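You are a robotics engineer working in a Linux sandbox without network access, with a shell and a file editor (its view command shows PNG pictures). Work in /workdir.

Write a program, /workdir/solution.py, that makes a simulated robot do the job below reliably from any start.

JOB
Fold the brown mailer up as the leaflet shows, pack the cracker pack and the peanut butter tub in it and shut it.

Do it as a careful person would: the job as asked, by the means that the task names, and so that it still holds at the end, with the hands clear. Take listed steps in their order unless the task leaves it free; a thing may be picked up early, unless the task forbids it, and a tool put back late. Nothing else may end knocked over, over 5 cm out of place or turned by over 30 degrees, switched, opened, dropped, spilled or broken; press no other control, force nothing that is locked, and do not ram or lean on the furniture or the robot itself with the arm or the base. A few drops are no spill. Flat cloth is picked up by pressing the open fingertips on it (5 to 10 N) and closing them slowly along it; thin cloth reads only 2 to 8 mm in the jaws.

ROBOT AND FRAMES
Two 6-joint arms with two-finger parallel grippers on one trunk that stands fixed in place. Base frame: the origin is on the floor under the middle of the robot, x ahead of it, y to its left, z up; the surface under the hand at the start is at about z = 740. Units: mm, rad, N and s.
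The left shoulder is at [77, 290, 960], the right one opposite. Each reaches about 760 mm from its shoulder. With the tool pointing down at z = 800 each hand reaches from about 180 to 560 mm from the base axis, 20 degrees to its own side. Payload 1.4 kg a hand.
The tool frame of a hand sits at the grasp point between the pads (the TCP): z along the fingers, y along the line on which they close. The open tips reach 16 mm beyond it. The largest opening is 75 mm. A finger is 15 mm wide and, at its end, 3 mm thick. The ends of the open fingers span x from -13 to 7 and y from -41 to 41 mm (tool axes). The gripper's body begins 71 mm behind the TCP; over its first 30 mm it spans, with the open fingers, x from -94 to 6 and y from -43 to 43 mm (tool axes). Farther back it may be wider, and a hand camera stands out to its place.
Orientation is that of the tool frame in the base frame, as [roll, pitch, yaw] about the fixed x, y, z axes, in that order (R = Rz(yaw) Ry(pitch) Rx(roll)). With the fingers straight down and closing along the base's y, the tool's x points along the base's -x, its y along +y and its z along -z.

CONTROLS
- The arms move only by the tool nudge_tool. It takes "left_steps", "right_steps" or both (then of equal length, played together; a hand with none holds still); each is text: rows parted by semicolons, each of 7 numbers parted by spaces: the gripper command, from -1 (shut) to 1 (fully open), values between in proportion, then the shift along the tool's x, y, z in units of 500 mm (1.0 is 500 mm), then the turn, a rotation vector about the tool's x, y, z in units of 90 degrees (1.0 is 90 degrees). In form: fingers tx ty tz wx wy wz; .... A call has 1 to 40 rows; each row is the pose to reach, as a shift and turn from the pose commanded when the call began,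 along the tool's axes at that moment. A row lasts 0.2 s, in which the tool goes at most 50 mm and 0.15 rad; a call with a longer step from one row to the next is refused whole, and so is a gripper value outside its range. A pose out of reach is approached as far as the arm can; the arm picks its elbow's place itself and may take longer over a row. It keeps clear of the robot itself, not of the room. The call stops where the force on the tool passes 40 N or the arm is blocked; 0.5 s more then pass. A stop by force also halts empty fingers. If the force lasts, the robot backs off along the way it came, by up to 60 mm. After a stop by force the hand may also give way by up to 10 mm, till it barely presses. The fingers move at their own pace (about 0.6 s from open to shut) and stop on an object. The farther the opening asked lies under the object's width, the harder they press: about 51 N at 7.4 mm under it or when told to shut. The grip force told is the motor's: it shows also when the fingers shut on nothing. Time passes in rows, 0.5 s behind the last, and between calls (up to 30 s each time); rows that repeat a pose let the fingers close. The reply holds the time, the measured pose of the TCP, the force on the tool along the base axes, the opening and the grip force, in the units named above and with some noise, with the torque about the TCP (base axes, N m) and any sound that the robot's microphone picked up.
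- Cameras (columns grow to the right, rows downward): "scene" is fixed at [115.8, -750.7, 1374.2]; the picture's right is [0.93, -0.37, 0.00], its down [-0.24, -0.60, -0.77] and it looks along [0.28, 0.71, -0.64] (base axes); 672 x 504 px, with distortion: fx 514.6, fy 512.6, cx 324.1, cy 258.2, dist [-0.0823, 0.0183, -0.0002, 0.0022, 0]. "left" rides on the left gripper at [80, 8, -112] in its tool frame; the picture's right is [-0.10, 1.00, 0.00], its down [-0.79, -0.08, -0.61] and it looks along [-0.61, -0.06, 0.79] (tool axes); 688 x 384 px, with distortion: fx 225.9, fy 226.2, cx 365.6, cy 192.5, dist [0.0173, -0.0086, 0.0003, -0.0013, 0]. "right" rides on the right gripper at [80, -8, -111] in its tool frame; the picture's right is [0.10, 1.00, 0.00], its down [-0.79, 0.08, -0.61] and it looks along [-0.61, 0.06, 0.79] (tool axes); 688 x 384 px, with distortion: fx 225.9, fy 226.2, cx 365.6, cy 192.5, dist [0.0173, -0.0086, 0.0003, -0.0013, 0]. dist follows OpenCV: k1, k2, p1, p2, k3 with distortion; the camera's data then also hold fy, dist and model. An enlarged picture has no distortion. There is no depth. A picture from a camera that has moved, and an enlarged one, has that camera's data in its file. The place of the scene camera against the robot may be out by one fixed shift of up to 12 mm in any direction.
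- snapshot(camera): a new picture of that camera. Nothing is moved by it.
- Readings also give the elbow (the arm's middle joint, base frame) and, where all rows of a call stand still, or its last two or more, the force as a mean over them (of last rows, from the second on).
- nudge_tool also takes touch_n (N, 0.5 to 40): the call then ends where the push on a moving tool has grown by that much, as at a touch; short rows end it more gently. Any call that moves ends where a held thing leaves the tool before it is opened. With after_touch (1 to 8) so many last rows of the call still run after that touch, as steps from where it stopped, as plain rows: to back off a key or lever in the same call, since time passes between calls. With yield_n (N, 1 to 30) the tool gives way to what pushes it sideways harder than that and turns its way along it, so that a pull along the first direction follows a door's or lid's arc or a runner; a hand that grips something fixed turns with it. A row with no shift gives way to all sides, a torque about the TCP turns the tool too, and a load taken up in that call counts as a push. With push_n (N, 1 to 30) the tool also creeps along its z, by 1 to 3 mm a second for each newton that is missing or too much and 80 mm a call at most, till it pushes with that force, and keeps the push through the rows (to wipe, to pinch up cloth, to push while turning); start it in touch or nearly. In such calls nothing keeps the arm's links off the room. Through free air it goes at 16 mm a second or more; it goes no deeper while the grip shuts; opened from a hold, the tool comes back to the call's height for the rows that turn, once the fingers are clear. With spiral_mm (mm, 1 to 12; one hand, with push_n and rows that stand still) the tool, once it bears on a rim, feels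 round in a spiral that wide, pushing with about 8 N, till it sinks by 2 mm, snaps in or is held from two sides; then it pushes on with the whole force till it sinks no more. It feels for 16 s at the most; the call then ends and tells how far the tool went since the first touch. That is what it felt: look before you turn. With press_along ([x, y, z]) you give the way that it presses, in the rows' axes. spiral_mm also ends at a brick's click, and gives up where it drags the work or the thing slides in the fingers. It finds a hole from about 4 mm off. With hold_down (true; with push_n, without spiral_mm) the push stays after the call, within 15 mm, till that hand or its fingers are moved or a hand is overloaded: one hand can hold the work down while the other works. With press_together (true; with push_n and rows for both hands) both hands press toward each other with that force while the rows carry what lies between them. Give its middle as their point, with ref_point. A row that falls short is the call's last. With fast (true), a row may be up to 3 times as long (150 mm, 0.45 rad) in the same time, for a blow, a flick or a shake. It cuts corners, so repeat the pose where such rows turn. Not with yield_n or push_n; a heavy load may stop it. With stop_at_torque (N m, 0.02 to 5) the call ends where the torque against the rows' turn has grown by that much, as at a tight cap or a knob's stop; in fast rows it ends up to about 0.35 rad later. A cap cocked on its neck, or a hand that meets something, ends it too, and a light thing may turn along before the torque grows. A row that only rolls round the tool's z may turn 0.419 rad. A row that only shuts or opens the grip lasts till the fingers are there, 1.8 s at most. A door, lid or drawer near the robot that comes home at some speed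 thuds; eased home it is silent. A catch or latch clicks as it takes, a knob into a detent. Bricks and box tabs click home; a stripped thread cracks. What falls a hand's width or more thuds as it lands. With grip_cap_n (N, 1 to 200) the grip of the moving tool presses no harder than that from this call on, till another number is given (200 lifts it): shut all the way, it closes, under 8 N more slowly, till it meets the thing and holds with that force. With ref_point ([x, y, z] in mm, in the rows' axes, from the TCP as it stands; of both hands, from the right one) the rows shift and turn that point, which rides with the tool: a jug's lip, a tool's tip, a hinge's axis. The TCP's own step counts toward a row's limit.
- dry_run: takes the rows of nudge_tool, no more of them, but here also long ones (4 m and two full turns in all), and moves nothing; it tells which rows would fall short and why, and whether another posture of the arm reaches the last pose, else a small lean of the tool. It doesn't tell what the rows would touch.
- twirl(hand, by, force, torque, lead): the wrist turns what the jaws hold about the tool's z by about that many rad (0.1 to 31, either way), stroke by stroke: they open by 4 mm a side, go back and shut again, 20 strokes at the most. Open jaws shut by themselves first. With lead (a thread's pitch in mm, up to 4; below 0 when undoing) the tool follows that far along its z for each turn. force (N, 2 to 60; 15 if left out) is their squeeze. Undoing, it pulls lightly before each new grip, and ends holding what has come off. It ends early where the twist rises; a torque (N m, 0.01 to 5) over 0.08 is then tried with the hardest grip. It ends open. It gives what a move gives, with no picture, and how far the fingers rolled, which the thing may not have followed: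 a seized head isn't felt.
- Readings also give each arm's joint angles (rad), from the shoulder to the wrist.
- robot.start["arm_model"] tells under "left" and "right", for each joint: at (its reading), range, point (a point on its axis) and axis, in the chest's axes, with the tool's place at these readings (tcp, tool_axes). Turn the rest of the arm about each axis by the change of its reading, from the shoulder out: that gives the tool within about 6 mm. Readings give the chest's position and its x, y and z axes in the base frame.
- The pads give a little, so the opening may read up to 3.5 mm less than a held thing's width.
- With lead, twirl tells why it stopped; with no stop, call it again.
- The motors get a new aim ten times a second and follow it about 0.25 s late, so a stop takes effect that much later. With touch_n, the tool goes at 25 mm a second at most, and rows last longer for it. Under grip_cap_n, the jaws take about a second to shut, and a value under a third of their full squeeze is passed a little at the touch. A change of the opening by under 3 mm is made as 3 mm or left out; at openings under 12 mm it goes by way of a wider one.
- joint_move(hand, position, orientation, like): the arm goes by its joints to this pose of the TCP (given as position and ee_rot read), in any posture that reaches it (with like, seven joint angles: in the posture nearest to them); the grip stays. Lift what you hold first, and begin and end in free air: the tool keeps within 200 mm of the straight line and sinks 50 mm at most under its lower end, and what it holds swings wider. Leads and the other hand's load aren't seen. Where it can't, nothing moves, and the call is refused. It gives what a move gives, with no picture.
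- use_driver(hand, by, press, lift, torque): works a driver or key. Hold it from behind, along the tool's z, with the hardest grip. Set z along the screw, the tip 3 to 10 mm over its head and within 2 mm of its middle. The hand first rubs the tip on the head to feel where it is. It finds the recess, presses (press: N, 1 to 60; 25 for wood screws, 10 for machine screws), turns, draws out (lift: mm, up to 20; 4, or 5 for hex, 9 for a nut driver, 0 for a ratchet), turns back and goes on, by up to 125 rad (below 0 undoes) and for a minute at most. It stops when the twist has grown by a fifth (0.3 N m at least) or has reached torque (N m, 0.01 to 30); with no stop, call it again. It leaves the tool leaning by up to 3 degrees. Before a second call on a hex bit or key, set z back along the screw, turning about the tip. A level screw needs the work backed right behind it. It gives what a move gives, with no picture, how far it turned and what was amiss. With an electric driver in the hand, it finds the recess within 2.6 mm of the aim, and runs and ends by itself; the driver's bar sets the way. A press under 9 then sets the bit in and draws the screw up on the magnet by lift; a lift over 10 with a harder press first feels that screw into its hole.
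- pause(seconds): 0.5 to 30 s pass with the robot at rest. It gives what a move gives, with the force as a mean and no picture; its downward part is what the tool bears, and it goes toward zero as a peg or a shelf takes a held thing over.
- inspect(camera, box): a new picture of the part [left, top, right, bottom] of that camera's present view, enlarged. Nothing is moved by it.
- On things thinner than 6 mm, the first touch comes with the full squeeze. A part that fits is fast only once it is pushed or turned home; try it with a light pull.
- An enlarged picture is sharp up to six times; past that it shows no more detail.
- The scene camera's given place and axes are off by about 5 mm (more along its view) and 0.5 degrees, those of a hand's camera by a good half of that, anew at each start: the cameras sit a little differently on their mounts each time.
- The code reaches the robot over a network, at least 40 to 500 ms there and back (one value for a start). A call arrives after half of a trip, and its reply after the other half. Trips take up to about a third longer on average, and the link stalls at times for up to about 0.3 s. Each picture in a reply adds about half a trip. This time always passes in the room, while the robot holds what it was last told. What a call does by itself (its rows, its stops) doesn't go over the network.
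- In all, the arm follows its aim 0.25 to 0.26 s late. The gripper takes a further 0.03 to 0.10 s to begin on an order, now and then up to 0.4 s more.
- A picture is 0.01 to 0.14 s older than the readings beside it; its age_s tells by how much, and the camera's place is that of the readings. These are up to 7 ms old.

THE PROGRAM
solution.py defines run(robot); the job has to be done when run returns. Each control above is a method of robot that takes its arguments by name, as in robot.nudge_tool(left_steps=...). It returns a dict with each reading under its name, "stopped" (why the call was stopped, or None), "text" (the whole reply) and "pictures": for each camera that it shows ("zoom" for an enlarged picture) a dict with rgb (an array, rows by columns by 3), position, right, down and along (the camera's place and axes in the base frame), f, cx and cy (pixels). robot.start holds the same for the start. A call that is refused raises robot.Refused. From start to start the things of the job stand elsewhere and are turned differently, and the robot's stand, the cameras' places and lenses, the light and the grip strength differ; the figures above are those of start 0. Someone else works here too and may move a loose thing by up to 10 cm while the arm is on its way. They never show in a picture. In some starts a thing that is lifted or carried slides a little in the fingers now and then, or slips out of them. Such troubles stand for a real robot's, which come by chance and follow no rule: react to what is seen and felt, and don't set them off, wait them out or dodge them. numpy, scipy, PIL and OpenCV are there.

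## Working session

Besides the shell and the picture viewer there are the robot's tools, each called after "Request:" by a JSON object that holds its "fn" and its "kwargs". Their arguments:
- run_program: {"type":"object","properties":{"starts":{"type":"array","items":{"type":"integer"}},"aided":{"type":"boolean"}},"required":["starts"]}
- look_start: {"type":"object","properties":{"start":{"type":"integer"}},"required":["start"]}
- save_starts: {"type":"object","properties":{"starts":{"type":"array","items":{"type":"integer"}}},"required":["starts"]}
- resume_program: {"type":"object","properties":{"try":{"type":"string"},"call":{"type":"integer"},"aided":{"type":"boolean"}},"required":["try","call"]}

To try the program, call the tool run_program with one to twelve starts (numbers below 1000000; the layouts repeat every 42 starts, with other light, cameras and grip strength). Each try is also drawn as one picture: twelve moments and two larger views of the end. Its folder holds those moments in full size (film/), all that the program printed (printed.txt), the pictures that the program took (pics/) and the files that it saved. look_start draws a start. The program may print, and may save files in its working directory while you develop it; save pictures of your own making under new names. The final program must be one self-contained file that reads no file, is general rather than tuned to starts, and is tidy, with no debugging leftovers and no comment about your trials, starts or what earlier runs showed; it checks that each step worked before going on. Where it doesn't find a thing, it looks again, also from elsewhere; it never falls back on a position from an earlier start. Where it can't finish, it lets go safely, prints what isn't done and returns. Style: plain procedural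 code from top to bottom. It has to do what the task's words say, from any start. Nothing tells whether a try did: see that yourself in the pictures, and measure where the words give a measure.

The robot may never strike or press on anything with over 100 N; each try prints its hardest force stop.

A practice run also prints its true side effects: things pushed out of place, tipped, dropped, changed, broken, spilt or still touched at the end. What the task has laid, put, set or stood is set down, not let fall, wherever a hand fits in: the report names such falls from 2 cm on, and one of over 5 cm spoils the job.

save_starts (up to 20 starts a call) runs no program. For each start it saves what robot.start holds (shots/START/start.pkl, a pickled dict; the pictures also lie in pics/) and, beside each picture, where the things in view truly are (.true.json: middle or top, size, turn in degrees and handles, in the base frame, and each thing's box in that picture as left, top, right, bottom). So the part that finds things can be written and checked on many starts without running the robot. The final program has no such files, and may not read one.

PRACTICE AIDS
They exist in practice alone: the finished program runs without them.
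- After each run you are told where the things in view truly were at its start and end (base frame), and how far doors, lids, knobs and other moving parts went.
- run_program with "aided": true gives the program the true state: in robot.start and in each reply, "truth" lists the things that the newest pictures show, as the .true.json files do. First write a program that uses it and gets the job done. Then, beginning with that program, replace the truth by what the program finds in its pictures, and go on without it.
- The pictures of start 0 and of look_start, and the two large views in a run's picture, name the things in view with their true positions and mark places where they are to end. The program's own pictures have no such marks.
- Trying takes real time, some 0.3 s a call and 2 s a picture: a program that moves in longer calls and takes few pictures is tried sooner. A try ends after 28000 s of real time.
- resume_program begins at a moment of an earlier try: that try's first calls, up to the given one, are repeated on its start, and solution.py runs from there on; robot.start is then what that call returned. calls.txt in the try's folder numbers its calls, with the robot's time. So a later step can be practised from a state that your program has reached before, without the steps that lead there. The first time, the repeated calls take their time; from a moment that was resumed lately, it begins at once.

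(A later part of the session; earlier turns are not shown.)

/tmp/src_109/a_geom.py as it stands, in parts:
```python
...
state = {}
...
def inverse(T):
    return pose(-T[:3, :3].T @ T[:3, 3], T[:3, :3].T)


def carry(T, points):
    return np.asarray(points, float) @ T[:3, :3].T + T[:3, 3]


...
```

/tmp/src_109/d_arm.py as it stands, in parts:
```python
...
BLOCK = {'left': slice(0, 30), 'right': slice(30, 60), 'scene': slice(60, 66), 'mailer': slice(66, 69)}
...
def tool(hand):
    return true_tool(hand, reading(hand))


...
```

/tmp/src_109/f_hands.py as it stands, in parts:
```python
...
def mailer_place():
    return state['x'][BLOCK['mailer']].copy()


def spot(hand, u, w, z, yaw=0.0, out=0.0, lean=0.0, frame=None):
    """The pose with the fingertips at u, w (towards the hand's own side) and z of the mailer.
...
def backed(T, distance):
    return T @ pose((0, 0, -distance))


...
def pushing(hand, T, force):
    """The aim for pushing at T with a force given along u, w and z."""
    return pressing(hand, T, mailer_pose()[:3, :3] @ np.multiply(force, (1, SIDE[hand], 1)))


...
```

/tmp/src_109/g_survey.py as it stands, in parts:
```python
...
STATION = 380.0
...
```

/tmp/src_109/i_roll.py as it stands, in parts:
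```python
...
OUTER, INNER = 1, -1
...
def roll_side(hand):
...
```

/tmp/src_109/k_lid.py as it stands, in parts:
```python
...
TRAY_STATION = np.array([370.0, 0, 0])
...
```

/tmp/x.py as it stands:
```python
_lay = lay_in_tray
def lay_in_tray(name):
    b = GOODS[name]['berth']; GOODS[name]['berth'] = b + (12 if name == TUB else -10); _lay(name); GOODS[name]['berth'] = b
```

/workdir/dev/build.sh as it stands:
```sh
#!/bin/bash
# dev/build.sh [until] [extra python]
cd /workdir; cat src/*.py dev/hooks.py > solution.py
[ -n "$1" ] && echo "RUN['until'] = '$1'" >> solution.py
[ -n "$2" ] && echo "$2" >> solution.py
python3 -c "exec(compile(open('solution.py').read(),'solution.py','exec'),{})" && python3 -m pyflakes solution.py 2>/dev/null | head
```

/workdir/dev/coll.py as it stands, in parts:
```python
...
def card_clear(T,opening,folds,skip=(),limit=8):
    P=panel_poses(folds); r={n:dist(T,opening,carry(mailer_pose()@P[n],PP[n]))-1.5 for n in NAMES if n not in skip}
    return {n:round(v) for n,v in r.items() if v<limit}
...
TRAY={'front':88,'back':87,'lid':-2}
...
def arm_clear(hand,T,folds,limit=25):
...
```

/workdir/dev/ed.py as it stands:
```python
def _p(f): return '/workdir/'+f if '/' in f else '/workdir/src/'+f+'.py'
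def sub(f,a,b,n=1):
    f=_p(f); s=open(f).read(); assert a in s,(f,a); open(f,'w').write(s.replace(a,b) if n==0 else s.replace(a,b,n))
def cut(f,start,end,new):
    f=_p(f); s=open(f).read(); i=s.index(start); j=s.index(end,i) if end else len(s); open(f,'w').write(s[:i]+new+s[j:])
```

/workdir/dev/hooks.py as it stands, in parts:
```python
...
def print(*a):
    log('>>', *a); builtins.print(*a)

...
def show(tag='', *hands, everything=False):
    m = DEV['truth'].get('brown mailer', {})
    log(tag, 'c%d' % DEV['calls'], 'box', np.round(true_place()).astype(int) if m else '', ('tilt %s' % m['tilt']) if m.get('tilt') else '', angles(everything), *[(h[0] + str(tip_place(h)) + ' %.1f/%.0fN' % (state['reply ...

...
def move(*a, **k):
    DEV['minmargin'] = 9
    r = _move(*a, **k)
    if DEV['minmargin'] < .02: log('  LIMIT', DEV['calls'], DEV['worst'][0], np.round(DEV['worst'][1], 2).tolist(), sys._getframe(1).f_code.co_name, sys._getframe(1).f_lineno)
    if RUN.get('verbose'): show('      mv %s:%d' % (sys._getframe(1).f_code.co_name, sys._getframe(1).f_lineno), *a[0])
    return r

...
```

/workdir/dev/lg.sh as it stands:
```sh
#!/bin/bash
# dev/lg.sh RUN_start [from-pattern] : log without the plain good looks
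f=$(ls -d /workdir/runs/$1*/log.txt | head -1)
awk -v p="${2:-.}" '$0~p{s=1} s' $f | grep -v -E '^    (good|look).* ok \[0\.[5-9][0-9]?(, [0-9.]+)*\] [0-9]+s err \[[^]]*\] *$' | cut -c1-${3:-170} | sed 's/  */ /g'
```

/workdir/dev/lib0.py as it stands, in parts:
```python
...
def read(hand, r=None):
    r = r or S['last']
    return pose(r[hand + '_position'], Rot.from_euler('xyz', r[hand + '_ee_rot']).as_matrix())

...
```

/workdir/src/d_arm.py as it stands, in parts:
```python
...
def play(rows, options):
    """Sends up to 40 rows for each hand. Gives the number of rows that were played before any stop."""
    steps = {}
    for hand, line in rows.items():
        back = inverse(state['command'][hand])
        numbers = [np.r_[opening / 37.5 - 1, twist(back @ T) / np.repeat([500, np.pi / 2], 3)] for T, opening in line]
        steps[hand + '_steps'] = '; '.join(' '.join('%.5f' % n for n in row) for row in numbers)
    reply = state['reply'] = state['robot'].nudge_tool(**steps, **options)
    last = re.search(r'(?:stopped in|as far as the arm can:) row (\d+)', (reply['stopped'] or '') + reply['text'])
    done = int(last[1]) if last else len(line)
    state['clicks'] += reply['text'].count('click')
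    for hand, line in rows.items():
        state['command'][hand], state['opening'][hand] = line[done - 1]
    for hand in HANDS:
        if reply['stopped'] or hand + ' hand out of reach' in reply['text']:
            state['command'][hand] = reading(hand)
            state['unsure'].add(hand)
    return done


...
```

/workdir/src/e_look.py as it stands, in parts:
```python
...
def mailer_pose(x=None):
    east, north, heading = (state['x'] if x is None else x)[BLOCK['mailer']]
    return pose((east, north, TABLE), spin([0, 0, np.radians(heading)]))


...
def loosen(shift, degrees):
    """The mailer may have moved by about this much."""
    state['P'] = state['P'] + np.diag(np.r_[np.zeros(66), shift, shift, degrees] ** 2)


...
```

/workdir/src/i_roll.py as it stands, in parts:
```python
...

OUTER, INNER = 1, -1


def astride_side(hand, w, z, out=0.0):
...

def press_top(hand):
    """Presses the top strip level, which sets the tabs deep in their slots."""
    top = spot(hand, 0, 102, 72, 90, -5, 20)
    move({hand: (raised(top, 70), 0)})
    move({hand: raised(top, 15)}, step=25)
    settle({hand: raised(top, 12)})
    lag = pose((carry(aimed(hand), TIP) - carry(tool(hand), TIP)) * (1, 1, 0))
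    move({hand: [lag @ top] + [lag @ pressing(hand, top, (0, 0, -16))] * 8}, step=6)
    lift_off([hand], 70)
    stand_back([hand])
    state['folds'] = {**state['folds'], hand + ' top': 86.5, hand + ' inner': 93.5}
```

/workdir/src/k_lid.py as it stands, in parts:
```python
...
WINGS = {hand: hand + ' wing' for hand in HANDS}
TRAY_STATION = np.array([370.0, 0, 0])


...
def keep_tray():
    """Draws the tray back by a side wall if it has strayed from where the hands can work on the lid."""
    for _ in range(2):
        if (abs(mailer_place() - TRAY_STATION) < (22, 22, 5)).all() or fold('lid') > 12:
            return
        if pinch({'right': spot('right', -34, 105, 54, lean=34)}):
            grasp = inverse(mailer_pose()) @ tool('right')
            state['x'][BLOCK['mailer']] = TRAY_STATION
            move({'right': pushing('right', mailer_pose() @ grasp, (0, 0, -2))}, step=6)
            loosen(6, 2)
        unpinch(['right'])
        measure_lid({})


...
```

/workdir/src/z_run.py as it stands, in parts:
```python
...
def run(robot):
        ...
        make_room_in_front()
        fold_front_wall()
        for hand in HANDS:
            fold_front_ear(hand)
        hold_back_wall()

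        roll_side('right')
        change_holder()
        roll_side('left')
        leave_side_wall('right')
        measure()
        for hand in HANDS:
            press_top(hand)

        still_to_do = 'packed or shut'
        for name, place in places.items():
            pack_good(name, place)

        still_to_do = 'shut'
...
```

```bash
cd /workdir; dev/lg.sh 110_start71 "" 200 | head -40; sed -n '/^def wrap/,$p' dev/hooks.py | cut -c1-220 | head -50
```

```text
RESUMED /workdir/runs/109_start71/mark_295.pkl
 look c298 lr ok [0.73] 0s err [ 4.9 -4.9 0. ] li=94(90)
 good c301 peanut pick_up<pack_good [ 9. -2.9 0. ] true [ 428. 372. 752. -103.]
 pick_up peanut butter tub c306 box [377 10 -4] 
 look c308 l ok [0.71] 0s err [ 4.5 -4.8 0. ] L=4(-1)!! li=94(90)
 good c309 peanut lay_in_tray<lay_in_tray [ 6.7 -4.9 0. ] true [ 345. 65. 850. -107.]
 put_down peanut butter tub c313 box [376 10 -4] 
 lay_in_tray peanut butter tub c314 box [376 10 -4] 
 look c316 l ok [0.72] 0s err [ 5.4 -4.9 0. ] L=3(-1) li=94(90)
 good c317 peanut spot_in_tray<berth_good [ 3.5 -4.1 0. ] true [ 382. 78. 755. -107.]
 put_down peanut butter tub c324 box [376 10 -4] 
 look c326 l ok [0.71] 0s err [ 5.4 -4.7 0. ] L=4(-1) li=94(90)
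 good c327 peanut spot_in_tray<berth_good [ 5.2 -3.3 0. ] true [ 383. 63. 755. -106.]
 berth_good peanut butter tub -> True c327 box [376 10 -4] 
== pack_good peanut butter tub t=656 c328 box [376 10 -4] F=90 B=90 lfe=90 lbe=90 lo=90 lt=90 li=90 rfe=90 rbe=90 ro=90 rt=89 ri=90
 look c331 lr ok [0.79] 1s err [ 1.4 -3.8 0.1] L=1(-1) li=94(90)
== measure_lid t=658 c331 box [376 10 -4] F=90 B=90 lfe=90 lbe=90 lo=90 lt=90 li=90 rfe=90 rbe=90 ro=90 rt=89 ri=90
 keep_tray c331 box [376 10 -4] 
 pinch -> True c337 box [374 10 -3] 
 look c348 lr ok [0.8] 2s err [ 2. -4.7 -0.6] T=-4(-0) li=94(90) lw=61(62) rw=62(62)
== bend_wings t=699 c348 box [375 12 -3] F=90 B=90 lfe=90 lbe=90 lo=90 lt=90 li=90 lw=62 rfe=90 rbe=90 ro=90 rt=89 ri=90 rw=62
 keep_tray c348 box [375 12 -3] 
 pinch -> True c355 box [376 12 -3] T=9
 look c364 lr ok [0.81] 1s err [ 1.8 -4.8 -0.6] L=5(0) T=64(66) li=94(90)
== bend_flap t=734 c364 box [376 12 -3] F=90 B=91 L=0 T=66 lfe=90 lbe=90 lo=90 lt=90 li=90 lw=62 rfe=90 rbe=90 ro=90 rt=89 ri=91 rw=62
 keep_tray c364 box [376 12 -3] 
 LIMIT 365 left [-0.12, 0.69, 1.45, 1.39, 0.42, -2.05] sweep_wings 1683
 STOP 370 sweep_wings<tuck_wings in row 20 (left hand): the held thing left the tool; the commanded pose 
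 sweep_wings c373 box [377 22 -2] T=58 lw=94 rw=80
 look c378 lr ok [0.81] 1s err [ 1. -5.5 -0.3] L=2(-1) li=94(90) lw=98(94) rw=80(80)
 keep_tray c378 box [377 22 -2] 
 sweep_wings c383 box [380 28 -1] T=54 rw=91
 look c386 lr ok [0.81] 1s err [ 0.8 -5.6 -0.9] L=3(-0) lw=99(95) rw=94(91)
== tuck_wings t=776 c386 box [380 28 -1] F=90 B=91 T=55 lfe=90 lbe=90 lo=90 lt=89 li=90 lw=95 rfe=90 rbe=90 ro=90 rt=89 ri=91 rw=91
 pinch -> True c390 box [380 28 -1] 
 REACH 391 keep_tray<shut_lid right hand out of reach, approached as far as the arm can: row 6 (row 6: the arm would meet the robot's body; short by 6.0 mm and 0.017 rad)
 REACH 394 unpinch<keep_tray right hand out of reach, approached as far as the arm can: row 1 (row 1: the arm would meet the robot's body; short by 14.0 mm and 0.0 rad)
 keep_tray c398 box [361 -1 1] 
 squeeze_corner c402 box [361 -1 1] L=12 T=126
 look c404 l ok [0.86] 1s err [ 1. -5.1 -0.7] L=16(12) T=125(126)
def wrap(name, top):
    inner = globals()[name]
    def wrapped(*a, **k):
        main = RUN['depth'] == 0 and sys._getframe(1).f_code.co_name in ('run', '<dictcomp>')
        if main:
            DEV['step'] += 1
            if DEV['step'] <= RUN['skip']: return RUN['results'][DEV['step'] - 1]
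        RUN['depth'] += 1
        try: r = inner(*a, **k)
        finally: RUN['depth'] -= 1
        tag = name + ' ' + ' '.join(x if isinstance(x, str) else ''.join(y[0] for y in x) for x in a if isinstance(x, str) or isinstance(x, (list, tuple)) and x and isinstance(x[0], str))
        if main:
            RUN['results'] = RUN['results'][:DEV['step'] - 1] + [r]
            pickle.dump((kept(), DEV, RUN['results']), open('mark_%03d.pkl' % DEV['calls'], 'wb'))
            show('== %s t=%.0f' % (tag, DEV['time']), everything=True)
            if RUN['until'] and tag.startswith(RUN['until']): raise Failure('stopped after ' + tag)
        elif top: show('  ' + tag + (' -> %s' % r if isinstance(r, (bool, np.bool_)) else ''))
        return r
    globals()[name] = wrapped

QUIET = ('measure', 'measure_lid', 'look', 'survey', 'shut_on_card')
for _n in re.findall(r'^def (\w+)\(', open(__file__ if '__file__' in globals() else '/workdir/solution.py').read().split('# =====')[0], re.M):
    if _n.startswith(('find_', 'survey', 'clear_', 'square_', 'fold_', 'make_room', 'hold_', 'roll_', 'change_', 'leave_', 'measure', 'pack_', 'bend_', 'shut_', 'prise', 'push_over', 'slide_',
                      'take_back', 'turn_back', 'lift_back', 'raise_', 'break_', 'seat_', 'pick_up', 'put_down', 'lower_', 'squeeze_', 'sweep_', 'press_lid', 'press_top', 'pinch', 'tuck_', 'draw_to', 'lay_in', 'berth_', 
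        wrap(_n, _n not in QUIET and not _n.startswith('find_'))
```

```bash
cd /workdir; python3 - <<'E'
exec(open('/workdir/dev/ed.py').read())
sub('k_lid', "TRAY_STATION = np.array([370.0, 0, 0])\n", "")
sub('k_lid', "(abs(mailer_place() - TRAY_STATION) < (22, 22, 5)).all()", "(abs(mailer_place() - (STATION - 10, 0, 0)) < (22, 22, 5)).all()")
sub('k_lid', "state['x'][BLOCK['mailer']] = TRAY_STATION", "state['x'][BLOCK['mailer']] = (STATION - 2, 0, 0)")
E
dev/build.sh "" "$(cat /tmp/x.py)"; grep -n "RESUMED" -B12 -A6 dev/hooks.py | cut -c1-200
```

```text
140-    f = true_folds(); a, b, c = np.radians(np.cumsum([f[h + ' outer'], f[h + ' top'], f[h + ' inner']]))
141-    return 'A%.1f B%.1f C%.1f tab w %.2f z %.2f' % (f[h + ' outer'], f[h + ' top'], f[h + ' inner'], 108.3 + 69 * np.cos(a) + 6.8 * np.cos(b) + 69.9 * np.cos(c), 1.5 + 69 * np.sin(a) + 6.8 * np.si
142-
143-def begin(robot):
144-    """On a resumed try: takes the state of the newest mark of this start that has the same time."""
145-    if robot.start.get('time', 0) < 0.5: return _begin(Proxy(robot))
146-    start = os.getcwd().split('_start')[-1]
147-    for f in sorted(glob.glob('/workdir/runs/*_start%s/mark_*.pkl' % start), reverse=True):
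148-        keep, dev, results = pickle.load(open(f, 'rb'))
149-        r = keep['reply']
150-        if abs(dev['time'] - robot.start['time']) < 1.5 and ('left_position' not in robot.start or all(np.linalg.norm(np.subtract(r[h + '_position'], robot.start[h + '_position'])) < 2 for h in HA
151-            DEV.update(dev); state.update(keep); state.setdefault("latched", set()); state['robot'] = Proxy(robot); RUN.update(skip=dev['step'], results=results); DEV['step'] = 0
152:            return log('RESUMED', f)
153-    raise SystemExit('no mark at %s' % robot.start['time'])
154-
155-def wrap(name, top):
156-    inner = globals()[name]
157-    def wrapped(*a, **k):
158-        main = RUN['depth'] == 0 and sys._getframe(1).f_code.co_name in ('run', '<dictcomp>')
```

Request:
{"fn": "resume_program", "kwargs": {"try": "109_start71", "call": 286, "aided": true}}

```text
start 71: the program ran to its end; ended at 848 s after 143 calls; force stops 1, the hardest at 40 N; side effects: none; picture: runs/111_start71/film.png
truly, at the start (base frame, mm): brown mailer middle [287.0, 38.0, 741.0], turned -74.0 degrees; cracker pack middle [386.0, -364.0, 749.0], turned 153.0 degrees; brown mailer inside top [291.0, 39.0, 743.0], turned -74.0 degrees; peanut butter tub middle [428.0, 372.0, 752.0], turned -103.0 degrees; orange t-shirt middle [315.0, -678.0, 768.0], its own corners (two of the hem, then the upper outer ends) [[317.0, -634.0, 742.0], [305.0, -704.0, 741.0], [381.0, -655.0, 751.0], [345.0, -604.0, 741.0]], the middle of its top edge [349.0, -622.0, 754.0], 19% lying open; brown mailer left inner wall middle [228.0, 248.0, 741.0], turned to 0.0 degrees (shut 90.0, open 0.0); brown mailer left wall top middle [238.0, 212.0, 741.0], turned to 0.0 degrees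 (shut 90.0, open 0.0); brown mailer right inner wall middle [347.0, -172.0, 741.0], turned to 0.0 degrees (shut 90.0, open 0.0); brown mailer left back ear middle [346.0, 195.0, 741.0], turned to 0.0 degrees (shut 90.0, open 0.0); brown mailer left outer wall middle [248.0, 175.0, 741.0], turned to 0.0 degrees (shut 90.0, open 0.0); brown mailer left lid wing middle [448.0, 211.0, 741.0], turned to 0.0 degrees (shut 90.0, open 0.0); brown mailer right wall top middle [336.0, -136.0, 741.0], turned to 0.0 degrees (shut 90.0, open 0.0); brown mailer left front ear middle [154.0, 141.0, 741.0], turned to -0.0 degrees (shut 90.0, open 0.0)
truly, at the end (base frame, mm): brown mailer middle [372.0, 13.0, 741.0], turned -93.0 degrees; brown mailer left wall top middle [377.0, 118.0, 811.0], turned to 89.4 degrees (shut 90.0, open 0.0); brown mailer right wall top middle [367.0, -92.0, 811.0], turned to 87.9 degrees (shut 90.0, open 0.0); brown mailer left outer wall middle [378.0, 122.0, 776.0], turned to 89.6 degrees (shut 90.0, open 0.0); brown mailer left inner wall middle [377.0, 115.0, 777.0], turned to 90.0 degrees (shut 90.0, open 0.0); brown mailer left lid wing middle [377.0, 110.0, 782.0], turned to 90.8 degrees (shut 90.0, open 0.0); brown mailer right outer wall middle [367.0, -95.0, 776.0], turned to 89.6 degrees (shut 90.0, open 0.0); brown mailer right inner wall middle [367.0, -88.0, 777.0], turned to 91.5 degrees (shut 90.0, open 0.0); brown mailer lid middle [372.0, 13.0, 808.0], turned to 90.9 degrees (shut 90.0, open 0.0); brown mailer front wall middle [305.0, 17.0, 776.0], turned to 89.2 degrees (shut 90.0, open 0.0); brown mailer tuck flap middle [308.0, 16.0, 775.0], turned to 88.7 degrees (shut 90.0, open 0.0); brown mailer back wall middle [438.0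, 10.0, 776.0], turned to 91.1 degrees (shut 90.0, open 0.0); orange t-shirt middle [315.0, -678.0, 768.0], its own corners (two of the hem, then the upper outer ends) [[317.0, -634.0, 742.0], [305.0, -704.0, 741.0], [381.0, -655.0, 751.0], [345.0, -604.0, 741.0]], the middle of its top edge [349.0, -622.0, 754.0], 19% lying open
truly, parts that move: brown mailer left inner wall turns from 90 (shut) to 0 (open) degrees: 0 at the start, -0.1 to 109.9 on the way, 90 at the end; brown mailer left wall top turns from 90 (shut) to 0 (open) degrees: 0 at the start, 0 to 98.2 on the way, 89.4 at the end; brown mailer right inner wall turns from 90 (shut) to 0 (open) degrees: 0 at the start, -0.1 to 110.4 on the way, 91.5 at the end; brown mailer left back ear turns from 90 (shut) to 0 (open) degrees: 0 at the start, 0 to 130.2 on the way, 89.6 at the end; brown mailer left outer wall turns from 90 (shut) to 0 (open) degrees: 0 at the start, 0 to 90.4 on the way, 89.6 at the end; brown mailer left lid wing turns from 90 (shut) to 0 (open) degrees: 0 at the start, 0 to 163.1 on the way, 90.8 at the end; brown mailer right wall top turns from 90 (shut) to 0 (open) degrees: 0 at the start, 0 to 98.9 on the way, 87.9 at the end; brown mailer left front ear turns from 90 (shut) to 0 (open) degrees: -0 at the start, -48.1 to 164 on the way, 89.6 at the end
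The mailer is folded, packed and shut.
```

```bash
cd /workdir; dev/lg.sh 111_start71 "" 170 | head -36; cat dev/ev.sh; dev/ev.sh 109 | cut -c1-200 | head -90
```

```text
RESUMED /workdir/runs/109_start71/mark_286.pkl
== press_top right t=613 c292 box [377 10 -4] F=90 B=89 lfe=90 lbe=90 lo=90 lt=90 li=90 rfe=90 rbe=90 ro=90 rt=88 ri=91
 look c295 lr ok [0.73] 1s err [ 4.9 -4.8 0. ] li=94(90)
 good c298 cracke pick_up<pack_good [ 4.3 -4.6 0.6] true [ 418. -389. 749. -89.]
 pick_up cracker pack c303 box [377 10 -4] 
 look c305 r ok [0.63] 0s err [ 5.5 -4.3 0. ] li=94(90)
 good c306 cracke lay_in_tray<lay_in_tray [ 8. -7. -5.1] true [338. -13. 847. -93.]
 put_down cracker pack c310 box [375 10 -3] 
 lay_in_tray cracker pack c311 box [375 10 -3] 
 look c313 r ok [0.82] 0s err [ 7.6 -4.5 -1. ] L=3(-1) li=94(90)
 good c314 cracke spot_in_tray<berth_good [ 6.7 -4.7 -0.3] true [379. -3. 752. -93.]
 put_down cracker pack c323 box [375 10 -3] 
 look c325 r ok [0.81] 0s err [ 7.5 -4.7 -0.9] L=6(-1)!! li=94(90)
 good c326 cracke spot_in_tray<berth_good [ 6.5 -5.7 -0.2] true [379. -14. 752. -93.]
 berth_good cracker pack -> True c326 box [375 10 -3] 
== pack_good cracker pack t=659 c327 box [375 10 -3] F=90 B=90 lfe=90 lbe=90 lo=90 lt=90 li=90 rfe=90 rbe=90 ro=90 rt=88 ri=91
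 look c330 lr ok [0.75] 0s err [ 5.1 -4.2 -0.6] L=3(-1) li=94(90)
 good c333 peanut pick_up<pack_good [ 9.5 -1.9 0. ] true [ 428. 372. 752. -103.]
 pick_up peanut butter tub c340 box [375 10 -3] 
 look c342 l ok [0.71] 0s err [ 5. -4. -0.6] L=5(-1)!! li=94(90)
 good c343 peanut lay_in_tray<lay_in_tray [ 5.6 -3.8 0. ] true [ 344. 65. 848. -106.]
 put_down peanut butter tub c347 box [375 10 -3] 
 lay_in_tray peanut butter tub c348 box [375 10 -3] 
 look c350 l ok [0.73] 0s err [ 4.9 -4. -0.6] li=94(90)
 good c351 peanut spot_in_tray<berth_good [ 3.2 -7.7 0. ] true [ 379. 78. 755. -106.]
 put_down peanut butter tub c358 box [374 11 -3] 
 look c360 l ok [0.73] 0s err [ 5.6 -4.8 -0.6] L=4(-0) li=94(90)
 good c361 peanut spot_in_tray<berth_good [ 3.2 -4.1 0. ] true [ 383. 67. 755. -106.]
 berth_good peanut butter tub -> True c361 box [374 11 -3] 
== pack_good peanut butter tub t=705 c362 box [374 11 -3] F=89 B=90 lfe=90 lbe=90 lo=90 lt=90 li=90 rfe=90 rbe=90 ro=90 rt=88 ri=91
 look c365 lr ok [0.79] 1s err [ 1.9 -4.8 -0.4] L=1(-0) li=94(90)
== measure_lid t=707 c365 box [374 11 -3] F=89 B=90 lfe=90 lbe=90 lo=90 lt=90 li=90 rfe=90 rbe=90 ro=90 rt=88 ri=91
 keep_tray c365 box [374 11 -3] 
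 pinch -> True c369 box [374 11 -3] 
 look c380 lr ok [0.8] 2s err [ 1.9 -4.5 0.1] T=-3(-0) li=94(90) lw=61(62) rw=62(62)
== bend_wings t=746 c380 box [376 10 -3] F=89 B=90 lfe=90 lbe=90 lo=90 lt=90 li=90 lw=62 rfe=90 rbe=90 ro=90 rt=88 ri=91 rw=62
#!/bin/bash
# dev/ev.sh RUNprefix : only the notable events of each start
for d in /workdir/runs/$1*; do echo "#### $(basename $d)"; 
grep -E 'STOP|REACH|LIMIT|REFUSED|BAD|!!|^>>|-> False|NONE|^  prise|^  push_over|slide_mailer c|seat_tabs|roll_inner_wall [lr]|sweep_wings c|squeeze_corner c|tuck_flap c|^== (shut_lid|hold_back|pack_good p)|spot_in_tray' $d/log.txt | grep -v 'held thing' | sed -E 's/  */ /g; s/ err \[[^]]*\]//; s/hand out of reach, approached as far as the arm can//; s/ (l|r)(fe|be|o)=(89|90|91)//g' | cut -c1-${2:-130}; done
#### 109_start62
 good c21 peanut pick_up<clear_away NONE true [430. 342. 752. -96.]
 prise left left back ear c64 box [349 -2 2] lbe=20
 push_over left c75 box [349 -2 2] lbe=94
 prise right right back ear c87 box [348 -1 2] rbe=20
 push_over right c98 box [348 -1 2] rbe=93
 prise right front c146 box [391 -1 0] F=15
 prise right front c157 box [391 -1 -1] F=25 B=40
 push_over right c169 box [393 -2 1] F=93 lfe=-42 rfe=-42
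== hold_back_wall t=463 c224 box [398 -3 0] F=89 B=88
 look c234 r ok [0.7] 1s ro=51(89)!! rt=59(55) ri=2(8)!!
 roll_inner_wall right -> True c236 box [393 2 -3] rt=77 ri=92
 seat_tabs right -> True c242 box [395 1 -2] rt=80 ri=100
 look c268 l ok [0.81] 1s lo=51(50) lt=61(55)!! li=4(10)!!
 roll_inner_wall left -> True c270 box [395 -1 -3] lt=77 li=92
 seat_tabs left -> True c277 box [396 -2 -3] lt=82 li=98
 look c304 lr ok [0.73] 0s lt=86(92)!! li=94(87)!!
 look c315 r ok [0.61] 0s lt=86(92)!! li=94(87)!!
 good c323 cracke spot_in_tray<pack_good [-9.9 0.9 -0.4] true [395. -31. 752. -92.]
 look c334 l ok [0.73] 0s L=3(-1) lt=86(92)!! li=94(87)!!
 good c342 peanut spot_in_tray<pack_good [-9.6 -1.5 0. ] true [ 399. 59. 755. -100.]
== pack_good peanut butter tub t=709 c343 box [393 -1 -2] F=89 B=89 lt=92 li=87 rt=87 ri=93
 look c346 lr ok [0.79] 1s L=1(-1) lt=86(92)!! li=94(87)!!
 look c363 lr ok [0.8] 1s T=-3(-0) lt=86(92)!! li=94(87)!! lw=62(63) rw=61(62)
 look c379 lr ok [0.81] 1s L=4(-0) T=64(66) lt=86(92)!! li=94(87)!!
 look c392 lr ok [0.81] 1s L=2(-1) lt=86(92)!! li=94(87)!! lw=99(94) rw=79(80)
 look c402 lr ok [0.81] 1s L=1(-2) lt=86(92)!! li=94(87)!! lw=98(94) rw=88(89)
 look c408 l ok [0.85] 1s L=15(11) T=122(126) lt=86(92)!! li=94(87)!! lw=99(94)
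 look c411 l ok [0.84] 1s L=70(65) T=97(104)!! lt=86(92)!! li=94(87)!! lw=100(94)!!
 look c417 lr ok [0.75] 1s L=94(91) T=83(89)!! lt=86(92)!! li=94(87)!! lw=101(94)!!
== shut_lid t=862 c417 box [397 16 -3] F=89 B=91 L=91 T=89 lt=92 li=87 lw=94 rt=86 ri=93 rw=89
>> The mailer is folded, packed and shut.
#### 109_start63
 prise left left back ear c72 box [378 2 1] lbe=19
 push_over left c84 box [378 2 1] lbe=93
 prise right right back ear c98 box [378 5 1] rbe=20
 push_over right c109 box [378 5 1] rbe=94
 prise right front c122 box [379 5 1] F=16
 prise right front c133 box [379 5 1] F=26
 push_over right c145 box [384 4 3] F=93 lfe=-42 rfe=-42
== hold_back_wall t=443 c199 box [386 4 0] F=90 B=86
 look c209 r ok [0.76] 1s(95) ro=52(90)!! rt=55(55)
 roll_inner_wall right -> True c211 box [377 12 -6] rt=79 ri=89
 seat_tabs right -> True c219 box [378 12 -6] F=88 ri=100
 roll_inner_wall left -> True c247 box [378 11 -6] lt=77 li=93
 seat_tabs left -> True c255 box [379 11 -6] lt=80 li=100
 good c300 cracke spot_in_tray<pack_good [-0.7 -0.7 0.2] true [377. -17. 752. 84.]
 good c319 peanut spot_in_tray<pack_good [-1.3 -2.2 0. ] true [ 387. 75. 755. -117.]
== pack_good peanut butter tub t=708 c320 box [378 11 -6] F=89 B=89 lt=87 li=93 rt=89 ri=91
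 REACH 325 pinch<keep_tray right : row 5 (row 5: the arm would meet the robot's body; short by 17.0 mm and 0.0 rad)
 REACH 326 settle<pinch right : row 1 (row 1: the arm would meet the robot's body; short by 10.0 mm and 0.0 rad)
 REACH 327 settle<pinch right : row 1 (row 1: the arm would meet the robot's body; short by 9.0 mm and 0.0 rad)
 REACH 328 settle<pinch right : row 1 (row 1: the arm would meet the robot's body; short by 8.0 mm and 0.0 rad)
 REACH 330 keep_tray<bend_wings right : row 1 (row 1: the arm would meet the robot's body; short by 6.0 mm and 0.035 rad)
 REACH 339 pinch<keep_tray right : row 5 (row 5: the arm would meet the robot's body; short by 13.0 mm and 0.0 rad)
 REACH 344 keep_tray<bend_wings right : row 4 (row 4: the arm would meet the robot's body; short by 3.0 mm and 0.017 rad)
 REACH 347 unpinch<keep_tray right : row 1 (row 1: the arm would meet the robot's body; short by 13.0 mm and 0.0 rad)
 REACH 348 stand_back<measure right : row 1 (row 1: the arm would meet the robot's body; short by 13.0 mm and 0.14 rad)
 look c376 lr ok [0.77] 2s T=-5(-0)!!
 look c415 lr ok [0.68] 1s L=94(91) T=77(89)!! lw=95(90)
== shut_lid t=912 c415 box [368 6 -3] F=89 B=91 L=91 T=89 lt=86 li=93 lw=90 rt=86 ri=94 rw=89
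>> The mailer is folded, packed and shut.
#### 109_start64
 good c19 cracke pick_up<clear_away NONE true [ 489. -390. 749. 40.]
 prise left left back ear c63 box [387 9 3] lbe=21
 push_over left c74 box [387 9 3] lbe=93
 prise right right back ear c87 box [386 12 2] rbe=20
 push_over right c98 box [386 12 2] rbe=96
 prise right front c110 box [387 12 2] F=15
 prise right front c121 box [385 11 2] F=26
 push_over right c133 box [388 11 3] F=93 lfe=-41 rfe=-41
== hold_back_wall t=424 c188 box [392 10 0] F=90 B=86 rfe=93
 look c198 r ok [0.75] 1s ro=51(89)!! rt=62(55)!! ri=2(12)!!
 roll_inner_wall right -> True c201 box [386 17 -4] rt=76 ri=96
 seat_tabs right -> True c210 box [385 18 -4] rt=80 ri=100
 look c235 l ok [0.78] 1s lo=51(50) lt=61(55)!! li=3(11)!!
 roll_inner_wall left -> True c237 box [386 17 -5] lt=78 li=91
 seat_tabs left -> True c244 box [386 17 -5] lt=82 li=99
 look c270 lr ok [0.77] 0s lt=86(92)!! li=94(88)!!
 look c280 r ok [0.62] 0s lt=86(92)!! li=94(88)!!
 good c288 cracke spot_in_tray<pack_good [-5.9 -4.6 0.2] true [385. -11. 752. 86.]
 look c301 l ok [0.71] 0s L=5(-0)!! lt=86(92)!! li=94(88)!!
 good c309 peanut spot_in_tray<pack_good [-6. -6.4 0. ] true [ 393. 81. 755. -106.]
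== pack_good peanut butter tub t=686 c310 box [384 18 -4] F=90 B=89 lt=92 li=88 rt=89 ri=91
 look c313 lr ok [0.8] 1s L=2(-0) lt=86(92)!! li=94(88)!!
 REACH 315 pinch<keep_tray right : row 5 (row 5: the arm would meet the robot's body; short by 15.0 mm and 0.0 rad)
 look c327 lr ok [0.79] 2s lt=86(92)!! li=94(88)!!
 look c342 lr ok [0.81] 2s T=-4(-0) lt=86(92)!! li=94(88)!! lw=62(62) rw=61(62)
 look c358 lr ok [0.82] 1s L=4(-0) T=65(66) lt=86(92)!! li=94(88)!!
 look c367 lr ok [0.84] 1s L=2(-1) lt=86(92)!! li=94(88)!! lw=93(90) rw=85(85)
```

```bash
cd /workdir; cat dev/coll.py | cut -c1-200; cat dev/x_body.py | head -30 | cut -c1-200; grep -c "keep_tray" runs/109*/log.txt | tr '\n' ' '; grep -h "== tuck_wings\|== press_top right" runs/{093,098,109}*/log.txt | grep -o "box \[[^]]*\]" | paste - - | tr -s ' ' | tr '\n' ';'
```

```text
import sys; sys.path.insert(0,'/workdir/dev')
from draw import *
g=lib('z'); globals().update({k:v for k,v in g.items() if not k.startswith('__')})
state['x']=np.r_[ARM_MEAN,ARM_MEAN,np.zeros(6),370,0,0]; state['folds']={}
def panel_points(step=3):
    out={}
    for k,n in enumerate(NAMES):
        I,J=np.nonzero(SHEET[::2*step,::2*step]==k+1); p=np.c_[J*step-160,I*step-275,np.full(len(I),1.5)]
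        out[n]=np.vstack([p,RIM_POINT[RIM_PANEL==k]+(0,0,1.5)])
    return out
PP=panel_points()
def hulls(opening): return [ConvexHull(p,qhull_options='QJ').equations for p in hand_parts(opening)]
def dist(T,opening,pts):
    q=carry(inverse(T),pts); return min((q@h[:,:3].T+h[:,3]).max(1).min() for h in hulls(opening))
def card_clear(T,opening,folds,skip=(),limit=8):
    P=panel_poses(folds); r={n:dist(T,opening,carry(mailer_pose()@P[n],PP[n]))-1.5 for n in NAMES if n not in skip}
    return {n:round(v) for n,v in r.items() if v<limit}
def hand_cloud(T,opening):
    rs=np.random.default_rng(0); out=[]
    for p in hand_parts(opening):
        i,j=np.triu_indices(len(p),1); out+= [p]+[p[i]*t+p[j]*(1-t) for t in (.25,.5,.75)]
    return carry(T,np.vstack(out))
def hands_clear(A,B,oa=10,ob=10): return round(min(dist(A,oa,hand_cloud(B,ob)),dist(B,ob,hand_cloud(A,oa))))
def low(T,o=10): return round(hand_cloud(T,o)[:,2].min()-740)
def body(T,o=10):
    c=hand_cloud(T,o); c=c[c[:,2]<865]; return round(c[:,0].min()) if len(c) else 999
TRAY={'front':88,'back':87,'lid':-2}
for h in HANDS: TRAY.update({h+' front ear':90,h+' back ear':90,h+' outer':90,h+' top':81,h+' inner':99})
def pic(scenes,views='rfq',centre=(30,0,120),scale=.7):
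    ims=[];lab=[]
    for name,folds,tools,op in scenes:
        F=faces_of(mailer_pose(),folds,tools,op)
        for v in views: ims.append(render(F,*VIEWS[v],carry(mailer_pose(),centre),scale)); lab.append('%s %s'%(name,v))
    sheet(ims,len(views) if len(views)>1 else 3,labels=lab)
def wrist_parts(hand,T):
    _,p,ax=arm_chain(hand,joints_for(hand,T)); out=p[4]-(60,300*SIDE[hand],p[4][2]); a=ax[4]*SIDE[hand]
    def cyl(A,B,r):
        d=(B-A)/np.linalg.norm(B-A); e=np.cross(d,(.3,.5,.8)); e/=np.linalg.norm(e); f=np.cross(d,e)
        ring=np.array([r*(np.cos(t)*e+np.sin(t)*f) for t in np.arange(10)*np.pi/5]); return np.vstack([A+ring,B+ring])
    return {'motor':cyl(p[4],p[4]+88*a,32),'j4':cyl(p[3]-40*ax[3],p[3]+40*ax[3],34),'link':cyl(p[3]+50*a,p[4]+50*a,30),'fore':cyl(p[2],p[3],35)}
def arm_clear(hand,T,folds,limit=25):
    P=panel_poses(folds); r={}
    for k,part in wrist_parts(hand,T).items():
        h=ConvexHull(part,qhull_options='QJ').equations
        for n in NAMES:
            d=(carry(mailer_pose()@P[n],PP[n])@h[:,:3].T+h[:,3]).max(1).min()-1.5
            if d<limit: r[k+':'+n]=round(d)
        if part[:,2].min()-740<limit: r[k+':table']=round(part[:,2].min()-740)
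    return r
def check(tag,hand,T,opening,folds,skip=(),limit=12):
    print(tag,'jm %.2f'%joint_margin(hand,T),'body',body(T,opening),card_clear(T,opening,folds,skip,limit),arm_clear(hand,T,folds))
def run(robot):
    begin(robot)
    state['x'][66:] = (372, 0, 0)
    move({'left': (spot('left', 0, 300, 190, 30), 0), 'right': (spot('right', -40, 80, 60, 90, 10), 75)})
    def prise_aim(w, out):
        A = spot('right', -101, w, 2, 90, out, 2.2)
        thumb = min((TIP + (0, 39, 0), TIP - (0, 39, 0)), key=lambda p: np.linalg.norm(carry(inverse(mailer_pose()) @ A, p)[:2]))
        return pressing('right', A, (0, 0, -18), 0.35 * thumb + 0.65 * TIP), 75
    cases = {'prise w%d o%d' % (w, o): (lambda w=w, o=o: prise_aim(w, o)) for w in (50, 75) for o in (0, 10, 28)}
    cases['prise above'] = lambda: (spot('right', -101, 60, 92, 90, 10, 2.2), 75)
    cases['push start'] = lambda: (spot('right', 35 - 142, 65, 5, 90, 25), 70)
    cases['push above'] = lambda: (spot('right', 35 - 142, 65, 95, 90, 25), 70)
    cases['wait'] = lambda: (spot('right', -100, 90, 110, 90, 20), 0)
    cases['hold front'] = lambda: (pressing('right', on_front_wall('right', 63), (0, 0, -10)), 0)
    cases['hold above'] = lambda: (raised(on_front_wall('right', 63), 60), 40)
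    cases['ear -64'] = lambda: ear_jaws('right', -64, 38)
    cases['ear -64 high'] = lambda: ear_jaws('right', -64, 100)
    cases['roll'] = lambda: finger_at('right', OUTER, 268, 5, 75, 40)
    cases['view'] = lambda: (spot('right', *VIEWPOINTS[0]), 0)
    for name, f in cases.items():
        rows = []
        xs = np.arange(400, 280, -5)
        for x in xs:
            state['x'][66] = x
            T, o = f()
            rows.append(' '.join('%.5f' % n for n in np.r_[o / 37.5 - 1, twist(inverse(state['command']['right']) @ reading_for('right', T)) / np.repeat([500, np.pi / 2], 3)]))
        t = state['robot'].dry_run(right_steps='; '.join(rows))['text']
        m = re.search(r'rows? (\d+)', t)
        log(name, xs[int(m[1]) - 1] if m else None, t[t.find('row'):][:110].replace('\n', ' '))
runs/109_start62/log.txt:5 runs/109_start63/log.txt:9 runs/109_start64/log.txt:5 runs/109_start65/log.txt:4 runs/109_start66/log.txt:4 runs/109_start67/log.txt:5 runs/109_start68/log.txt:5 runs/109_start69/log.txt:4 runs/109_start70/log.txt:4 runs/109_start71/log.txt:5 box [387 13 -4]	box [388 -3 -4];box [392 6 -2]	box [397 15 0];box [391 10 -4]	box [386 10 1];box [386 15 -3]	box [392 23 -2];box [386 3 -2]	box [384 7 0];box [370 10 -3]	box [367 4 -3];box [388 2 -4]	box [389 -12 -4];box [389 13 -6]	box [384 15 -1];box [385 16 -4]	box [378 -2 2];box [388 16 -1]	box [389 15 -1];box [391 3 -4]	box [397 4 -3];box [377 -1 -3]	box [377 -1 -3];box [385 22 -3]	box [394 35 0];box [386 9 -5]	box [378 -4 -4];box [390 -3 -4]	box [391 -3 -4];box [386 3 -6]	box [384 21 -1];box [396 -2 -3]	box [402 14 -2];box [379 11 -6]	box [374 8 0];box [386 17 -5]	box [384 19 1];box [385 1 -6]	box [386 9 0];box [376 15 0]	box [384 17 0];box [380 -3 -4]	box [384 7 -2];box [386 -5 -6]	box [393 11 -4];box [389 4 -4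]	box [395 -3 -2];box [398 8 0]	box [401 11 2];box [377 10 -4]	box [379 24 -2];
```

```bash
cd /workdir; cat > /tmp/c.py <<'E'
exec(open('/workdir/dev/coll.py').read())
state['x'][66]=378
F={**TRAY,'back':91,'lid':0,'flap':62,'left wing':92,'right wing':92,'left top':86,'right top':86,'left inner':94,'right inner':94}
F2={**F,'right wing':62,'flap':66}
for u,z,lean,out in ((-34,54,34,0),(-26,54,34,0),(-22,56,34,0),(-34,56,28,0),(-40,56,26,0),(-30,56,30,0),(-30,56,30,10),(-20,56,36,0)):
    T=spot('right',u,105,z,0,out,lean); print((u,z,lean,out),'cam',carry(T,(80,0,-112)).round(),'backed',carry(backed(T,70),(80,0,-112)).round())
    for f in (F,F2):
        for P,o in ((T,45),(backed(T,35),45),(backed(T,70),45)):
            c=card_clear(P,o,f,('right outer','right top','right inner','right front ear'),30); print('    ',c,arm_clear('right',P,f,30),end='')
        print()
E
python3 /tmp/c.py
```

```text
(-34, 54, 34, 0) cam [ 204. -105.  854.] backed [ 164. -105.  912.]
     {'front': 10, 'right back ear': 29, 'right wing': 11} {}     {'front': 13} {}     {} {}
     {'front': 10, 'flap': 30, 'right back ear': 29, 'right wing': 13} {}     {'front': 13} {}     {} {}
(-26, 54, 34, 0) cam [ 212. -105.  854.] backed [ 172. -105.  912.]
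     {'front': 16, 'flap': 29, 'right back ear': 22, 'right wing': 9} {'motor:flap': 27}     {'front': 19, 'flap': 27} {}     {} {}
     {'front': 16, 'flap': 28, 'right back ear': 22, 'right wing': 6} {'motor:flap': 29}     {'front': 19, 'flap': 26} {}     {} {}
(-22, 56, 34, 0) cam [ 216. -105.  856.] backed [ 176. -105.  914.]
     {'front': 20, 'flap': 28, 'right back ear': 21, 'right wing': 8} {'motor:flap': 26}     {'front': 24, 'flap': 24} {}     {} {}
     {'front': 20, 'flap': 25, 'right back ear': 21, 'right wing': 4} {'motor:flap': 28}     {'front': 24, 'flap': 23} {}     {} {}
(-34, 56, 28, 0) cam [ 211. -105.  870.] backed [ 178. -105.  932.]
     {'front': 14, 'flap': 25, 'right wing': 5} {'motor:flap': 19}     {'front': 18, 'flap': 22, 'right wing': 30} {}     {'flap': 26} {}
     {'front': 14, 'flap': 22, 'right wing': 2} {'motor:flap': 22}     {'front': 18, 'flap': 21} {}     {'flap': 28} {}
(-40, 56, 26, 0) cam [ 207. -105.  875.] backed [ 177. -105.  938.]
     {'front': 10, 'flap': 26, 'right wing': 5} {'motor:flap': 18}     {'front': 13, 'flap': 24, 'right wing': 30} {}     {'flap': 26} {}
     {'front': 10, 'flap': 23, 'right wing': 3} {'motor:flap': 21}     {'front': 13, 'flap': 21} {}     {'flap': 27} {}
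(-30, 56, 30, 0) cam [ 212. -105.  865.] backed [ 177. -105.  926.]
     {'front': 16, 'flap': 27, 'right back ear': 26, 'right wing': 6} {'motor:flap': 22}     {'front': 20, 'flap': 22} {}     {'flap': 28} {}
     {'front': 16, 'flap': 23, 'right back ear': 26, 'right wing': 3} {'motor:flap': 24}     {'front': 20, 'flap': 20} {}     {'flap': 30} {}
(-30, 56, 30, 10) cam [ 212. -117.  864.] backed [ 177. -128.  924.]
     {'front': 17, 'flap': 22, 'right back ear': 26, 'right wing': 0} {'motor:flap': 28}     {'front': 20, 'flap': 22} {}     {} {}
     {'front': 17, 'flap': 19, 'right back ear': 26, 'right wing': 8} {}     {'front': 20, 'flap': 19} {}     {} {}
(-20, 56, 36, 0) cam [ 216. -105.  851.] backed [ 174. -105.  907.]
     {'front': 20, 'flap': 28, 'right back ear': 21, 'right wing': 10} {'motor:flap': 29}     {'front': 24, 'flap': 28} {}     {'front': 29} {}
     {'front': 20, 'flap': 27, 'right back ear': 21, 'right wing': 7} {}     {'front': 24, 'flap': 27} {}     {'front': 29} {}
```

```bash
cd /workdir; python3 - <<'E'
exec(open('/workdir/dev/ed.py').read())
sub('k_lid', "(abs(mailer_place() - (STATION - 10, 0, 0)) < (22, 22, 5)).all()", "(abs(mailer_place() - TRAY_STATION) < (20, 26, 6)).all()")
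sub('k_lid', """spot('right', -34, 105, 54, lean=34)}):
            grasp = inverse(mailer_pose()) @ tool('right')
            state['x'][BLOCK['mailer']] = (STATION - 2, 0, 0)
            move({'right': pushing('right', mailer_pose() @ grasp, (0, 0, -2))}, step=6)
            loosen(6, 2)
""", """spot('right', -27, 105, 54, lean=34)}):
            draw_tray()
""")
sub('i_roll', "OUTER, INNER = 1, -1\n", "OUTER, INNER = 1, -1\nTRAY_STATION = np.array([375.0, -4, 0])\n")
sub('i_roll', "def press_top(hand):", '''def draw_tray():
    """Draws the tray, by the wall that the right hand holds, to where the hands can work on the lid."""
    grasp = inverse(mailer_pose()) @ tool('right')
    state['x'][BLOCK['mailer']] = TRAY_STATION
    move({'right': pushing('right', mailer_pose() @ grasp, (0, 0, -2))}, step=6)
    loosen(6, 2)


def press_top(hand):''')
sub('z_run', """        roll_side('left')
""", """        roll_side('left')
        draw_tray()
""")
sub('dev/hooks.py', "'draw_to', ", "'draw_t', ")
E
dev/build.sh; for r in 093 098 109; do grep -H "STOP" runs/$r*/log.txt | grep -v "held thing" | cut -c1-190; done
```

```text
runs/093_start52/log.txt:  STOP 72 prise<prise_up in row 4 (left hand): the force on the tool passed its limit at 40 N (th
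runs/093_start57/log.txt:  STOP 239 let_go<leave_side_wall in row 1 (right hand): the force on the tool passed its limit at 40 N (t
runs/093_start61/log.txt:  STOP 144 set_grip<prise in row 1 (right hand): the force on the tool passed its limit at 40 N (t
runs/098_start130/log.txt:  STOP 76 prise<prise_up in row 4 (right hand): the force on the tool passed its limit at 40 N (t
runs/109_start65/log.txt:  STOP 62 prise<prise_up in row 3 (left hand): the force on the tool passed its limit at 40 N (th
runs/109_start68/log.txt:  STOP 54 prise<prise_up in row 3 (left hand): the force on the tool passed its limit at 40 N (th
runs/109_start71/log.txt:  STOP 73 prise<prise_up in row 3 (right hand): the force on the tool passed its limit at 40 N (t
```

```bash
cd /workdir; for x in 109_start65:62 109_start68:54 109_start71:73 098_start130:76 093_start52:72; do r=${x%:*}; c=${x#*:}; echo "## $x"; awk -v a=$((c-3)) -v b=$((c+1)) '/^#[0-9]+ /{n=substr($1,2)+0} n>=a && n<=b' runs/$r/texts.txt | grep -E "^#|wrist_force|grip_force|opening" | tr '\n' ' ' | sed 's/#/\n#/g' | sed -E 's/nudge_tool//; s/_wrist_force//g; s/_grip_force/g/g; s/_opening/o/g' | cut -c1-200; echo; done
```

```text
## 109_start65:62

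#59  settle<prise left: [1.0, -1.1, 0.6] lefto: 75.1 leftg: 0.0 right: [1.1, 1.1, 0.2] righto: 0.0 rightg: 44.6 
#60  settle<prise left: [0.7, -1.0, 0.1] lefto: 75.1 leftg: 0.1 right: [0.8, 0.1, 0.5] righto: 0.0 rightg: 44.6 
#61  prise<prise_up left: [0.4, 0.0, 17.8] lefto: 74.7 leftg: 0.0 right: [1.1, 1.2, 0.6] righto: 0.0 rightg: 44.9 
#62  prise<prise_up left: [-0.6, 1.3, 0.4] lefto: 57.7 leftg: 0.2 right: [-0.3, -1.9, 0.4] righto: 0.0 rightg: 44.9 
#63  prise<prise_up left: [-0.2, 0.9, 0.1] lefto: 61.0 leftg: 0.1 right: [5.8, 2.1, 0.1] righto: 0.0 rightg: 44.4 

## 109_start68:54

#51  prise<prise_up left: [0.1, 0.2, 2.3] lefto: 75.2 leftg: 0.0 right: [1.2, 1.3, -0.2] righto: 0.0 rightg: 39.1 
#52  settle<prise left: [0.9, 0.1, 0.7] lefto: 75.2 leftg: 0.2 right: [2.1, 0.7, 0.5] righto: 0.0 rightg: 39.3 
#53  prise<prise_up left: [1.4, -0.4, 17.5] lefto: 75.2 leftg: 0.1 right: [0.7, 0.8, -0.4] righto: 0.0 rightg: 38.6 
#54  prise<prise_up left: [0.5, -0.4, 0.5] lefto: 58.0 leftg: 0.2 right: [0.1, -0.5, 0.4] righto: 0.0 rightg: 39.1 
#55  prise<prise_up left: [-0.2, 0.7, 1.0] lefto: 60.8 leftg: 0.1 right: [4.5, 1.8, 0.8] righto: 0.0 rightg: 39.0 

## 109_start71:73

#70  settle<prise left: [1.3, -1.1, 0.2] lefto: 0.0 leftg: 37.7 right: [0.0, -0.5, 0.3] righto: 75.1 rightg: 0.1 
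#71  settle<prise left: [0.7, -0.1, 0.1] lefto: 0.0 leftg: 37.5 right: [0.5, -0.5, 0.3] righto: 75.1 rightg: 0.2 
#72  prise<prise_up left: [1.5, -0.3, -0.1] lefto: 0.0 leftg: 37.4 right: [2.2, -1.3, 17.2] righto: 74.8 rightg: 0.1 
#73  prise<prise_up left: [0.5, 0.2, -0.5] lefto: 0.0 leftg: 37.4 right: [-0.6, -0.4, 0.2] righto: 68.6 rightg: 0.1 
#74  prise<prise_up left: [0.3, -0.2, 1.1] lefto: 0.0 leftg: 37.3 right: [0.7, -0.2, 0.9] righto: 68.6 rightg: 0.0 

## 098_start130:76

#73  settle<prise left: [1.2, -1.4, 0.4] lefto: 0.0 leftg: 41.0 right: [-1.6, 0.0, 1.3] righto: 74.9 rightg: 0.0 
#74  settle<prise left: [0.9, -1.1, -0.5] lefto: 0.0 leftg: 41.3 right: [-0.7, -1.4, -0.1] righto: 74.9 rightg: 0.0 
#75  prise<prise_up left: [2.2, -1.0, 0.3] lefto: 0.0 leftg: 41.8 right: [2.0, 1.2, 16.2] righto: 74.9 rightg: 0.0 
#76  prise<prise_up left: [0.9, -0.9, 0.0] lefto: 0.0 leftg: 41.5 right: [-4.6, -3.3, 2.1] righto: 61.6 rightg: 0.1 
#77  prise<prise_up left: [4.9, -2.6, -0.5] lefto: 0.0 leftg: 41.2 right: [-1.4, -1.0, 1.2] righto: 61.6 rightg: 0.0 

## 093_start52:72

#69  settle<prise left: [-2.0, 1.1, 0.5] lefto: 75.0 leftg: 0.1 right: [1.2, 0.4, 0.8] righto: 0.0 rightg: 40.4 
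#70  settle<prise left: [0.1, 0.5, 0.3] lefto: 75.0 leftg: 0.1 right: [0.1, 0.2, -0.4] righto: 0.0 rightg: 41.1 
#71  prise<prise_up left: [1.4, -0.7, 19.6] lefto: 74.8 leftg: 0.1 right: [0.7, 0.4, -0.3] righto: 0.0 rightg: 41.0 
#72  prise<prise_up left: [0.7, 0.0, 0.1] lefto: 68.7 leftg: 0.0 right: [0.1, 0.4, 0.4] righto: 0.0 rightg: 41.1 
#73  prise<prise_up left: [0.3, 0.4, 0.7] lefto: 68.7 leftg: 0.1 right: [1.1, 0.8, 1.6] righto: 0.0 rightg: 40.2 
```

```bash
cd /workdir; cat src/*.py > dev/old/clean_v2.py; python3 -c "exec(open('/workdir/dev/old/clean_v2.py').read())"; awk 'length>125' dev/old/clean_v2.py
```

```text
    """Turns each wing far in by its edge, while the other hand steadies the lid, so that a finger gets a hold on its back."""
```

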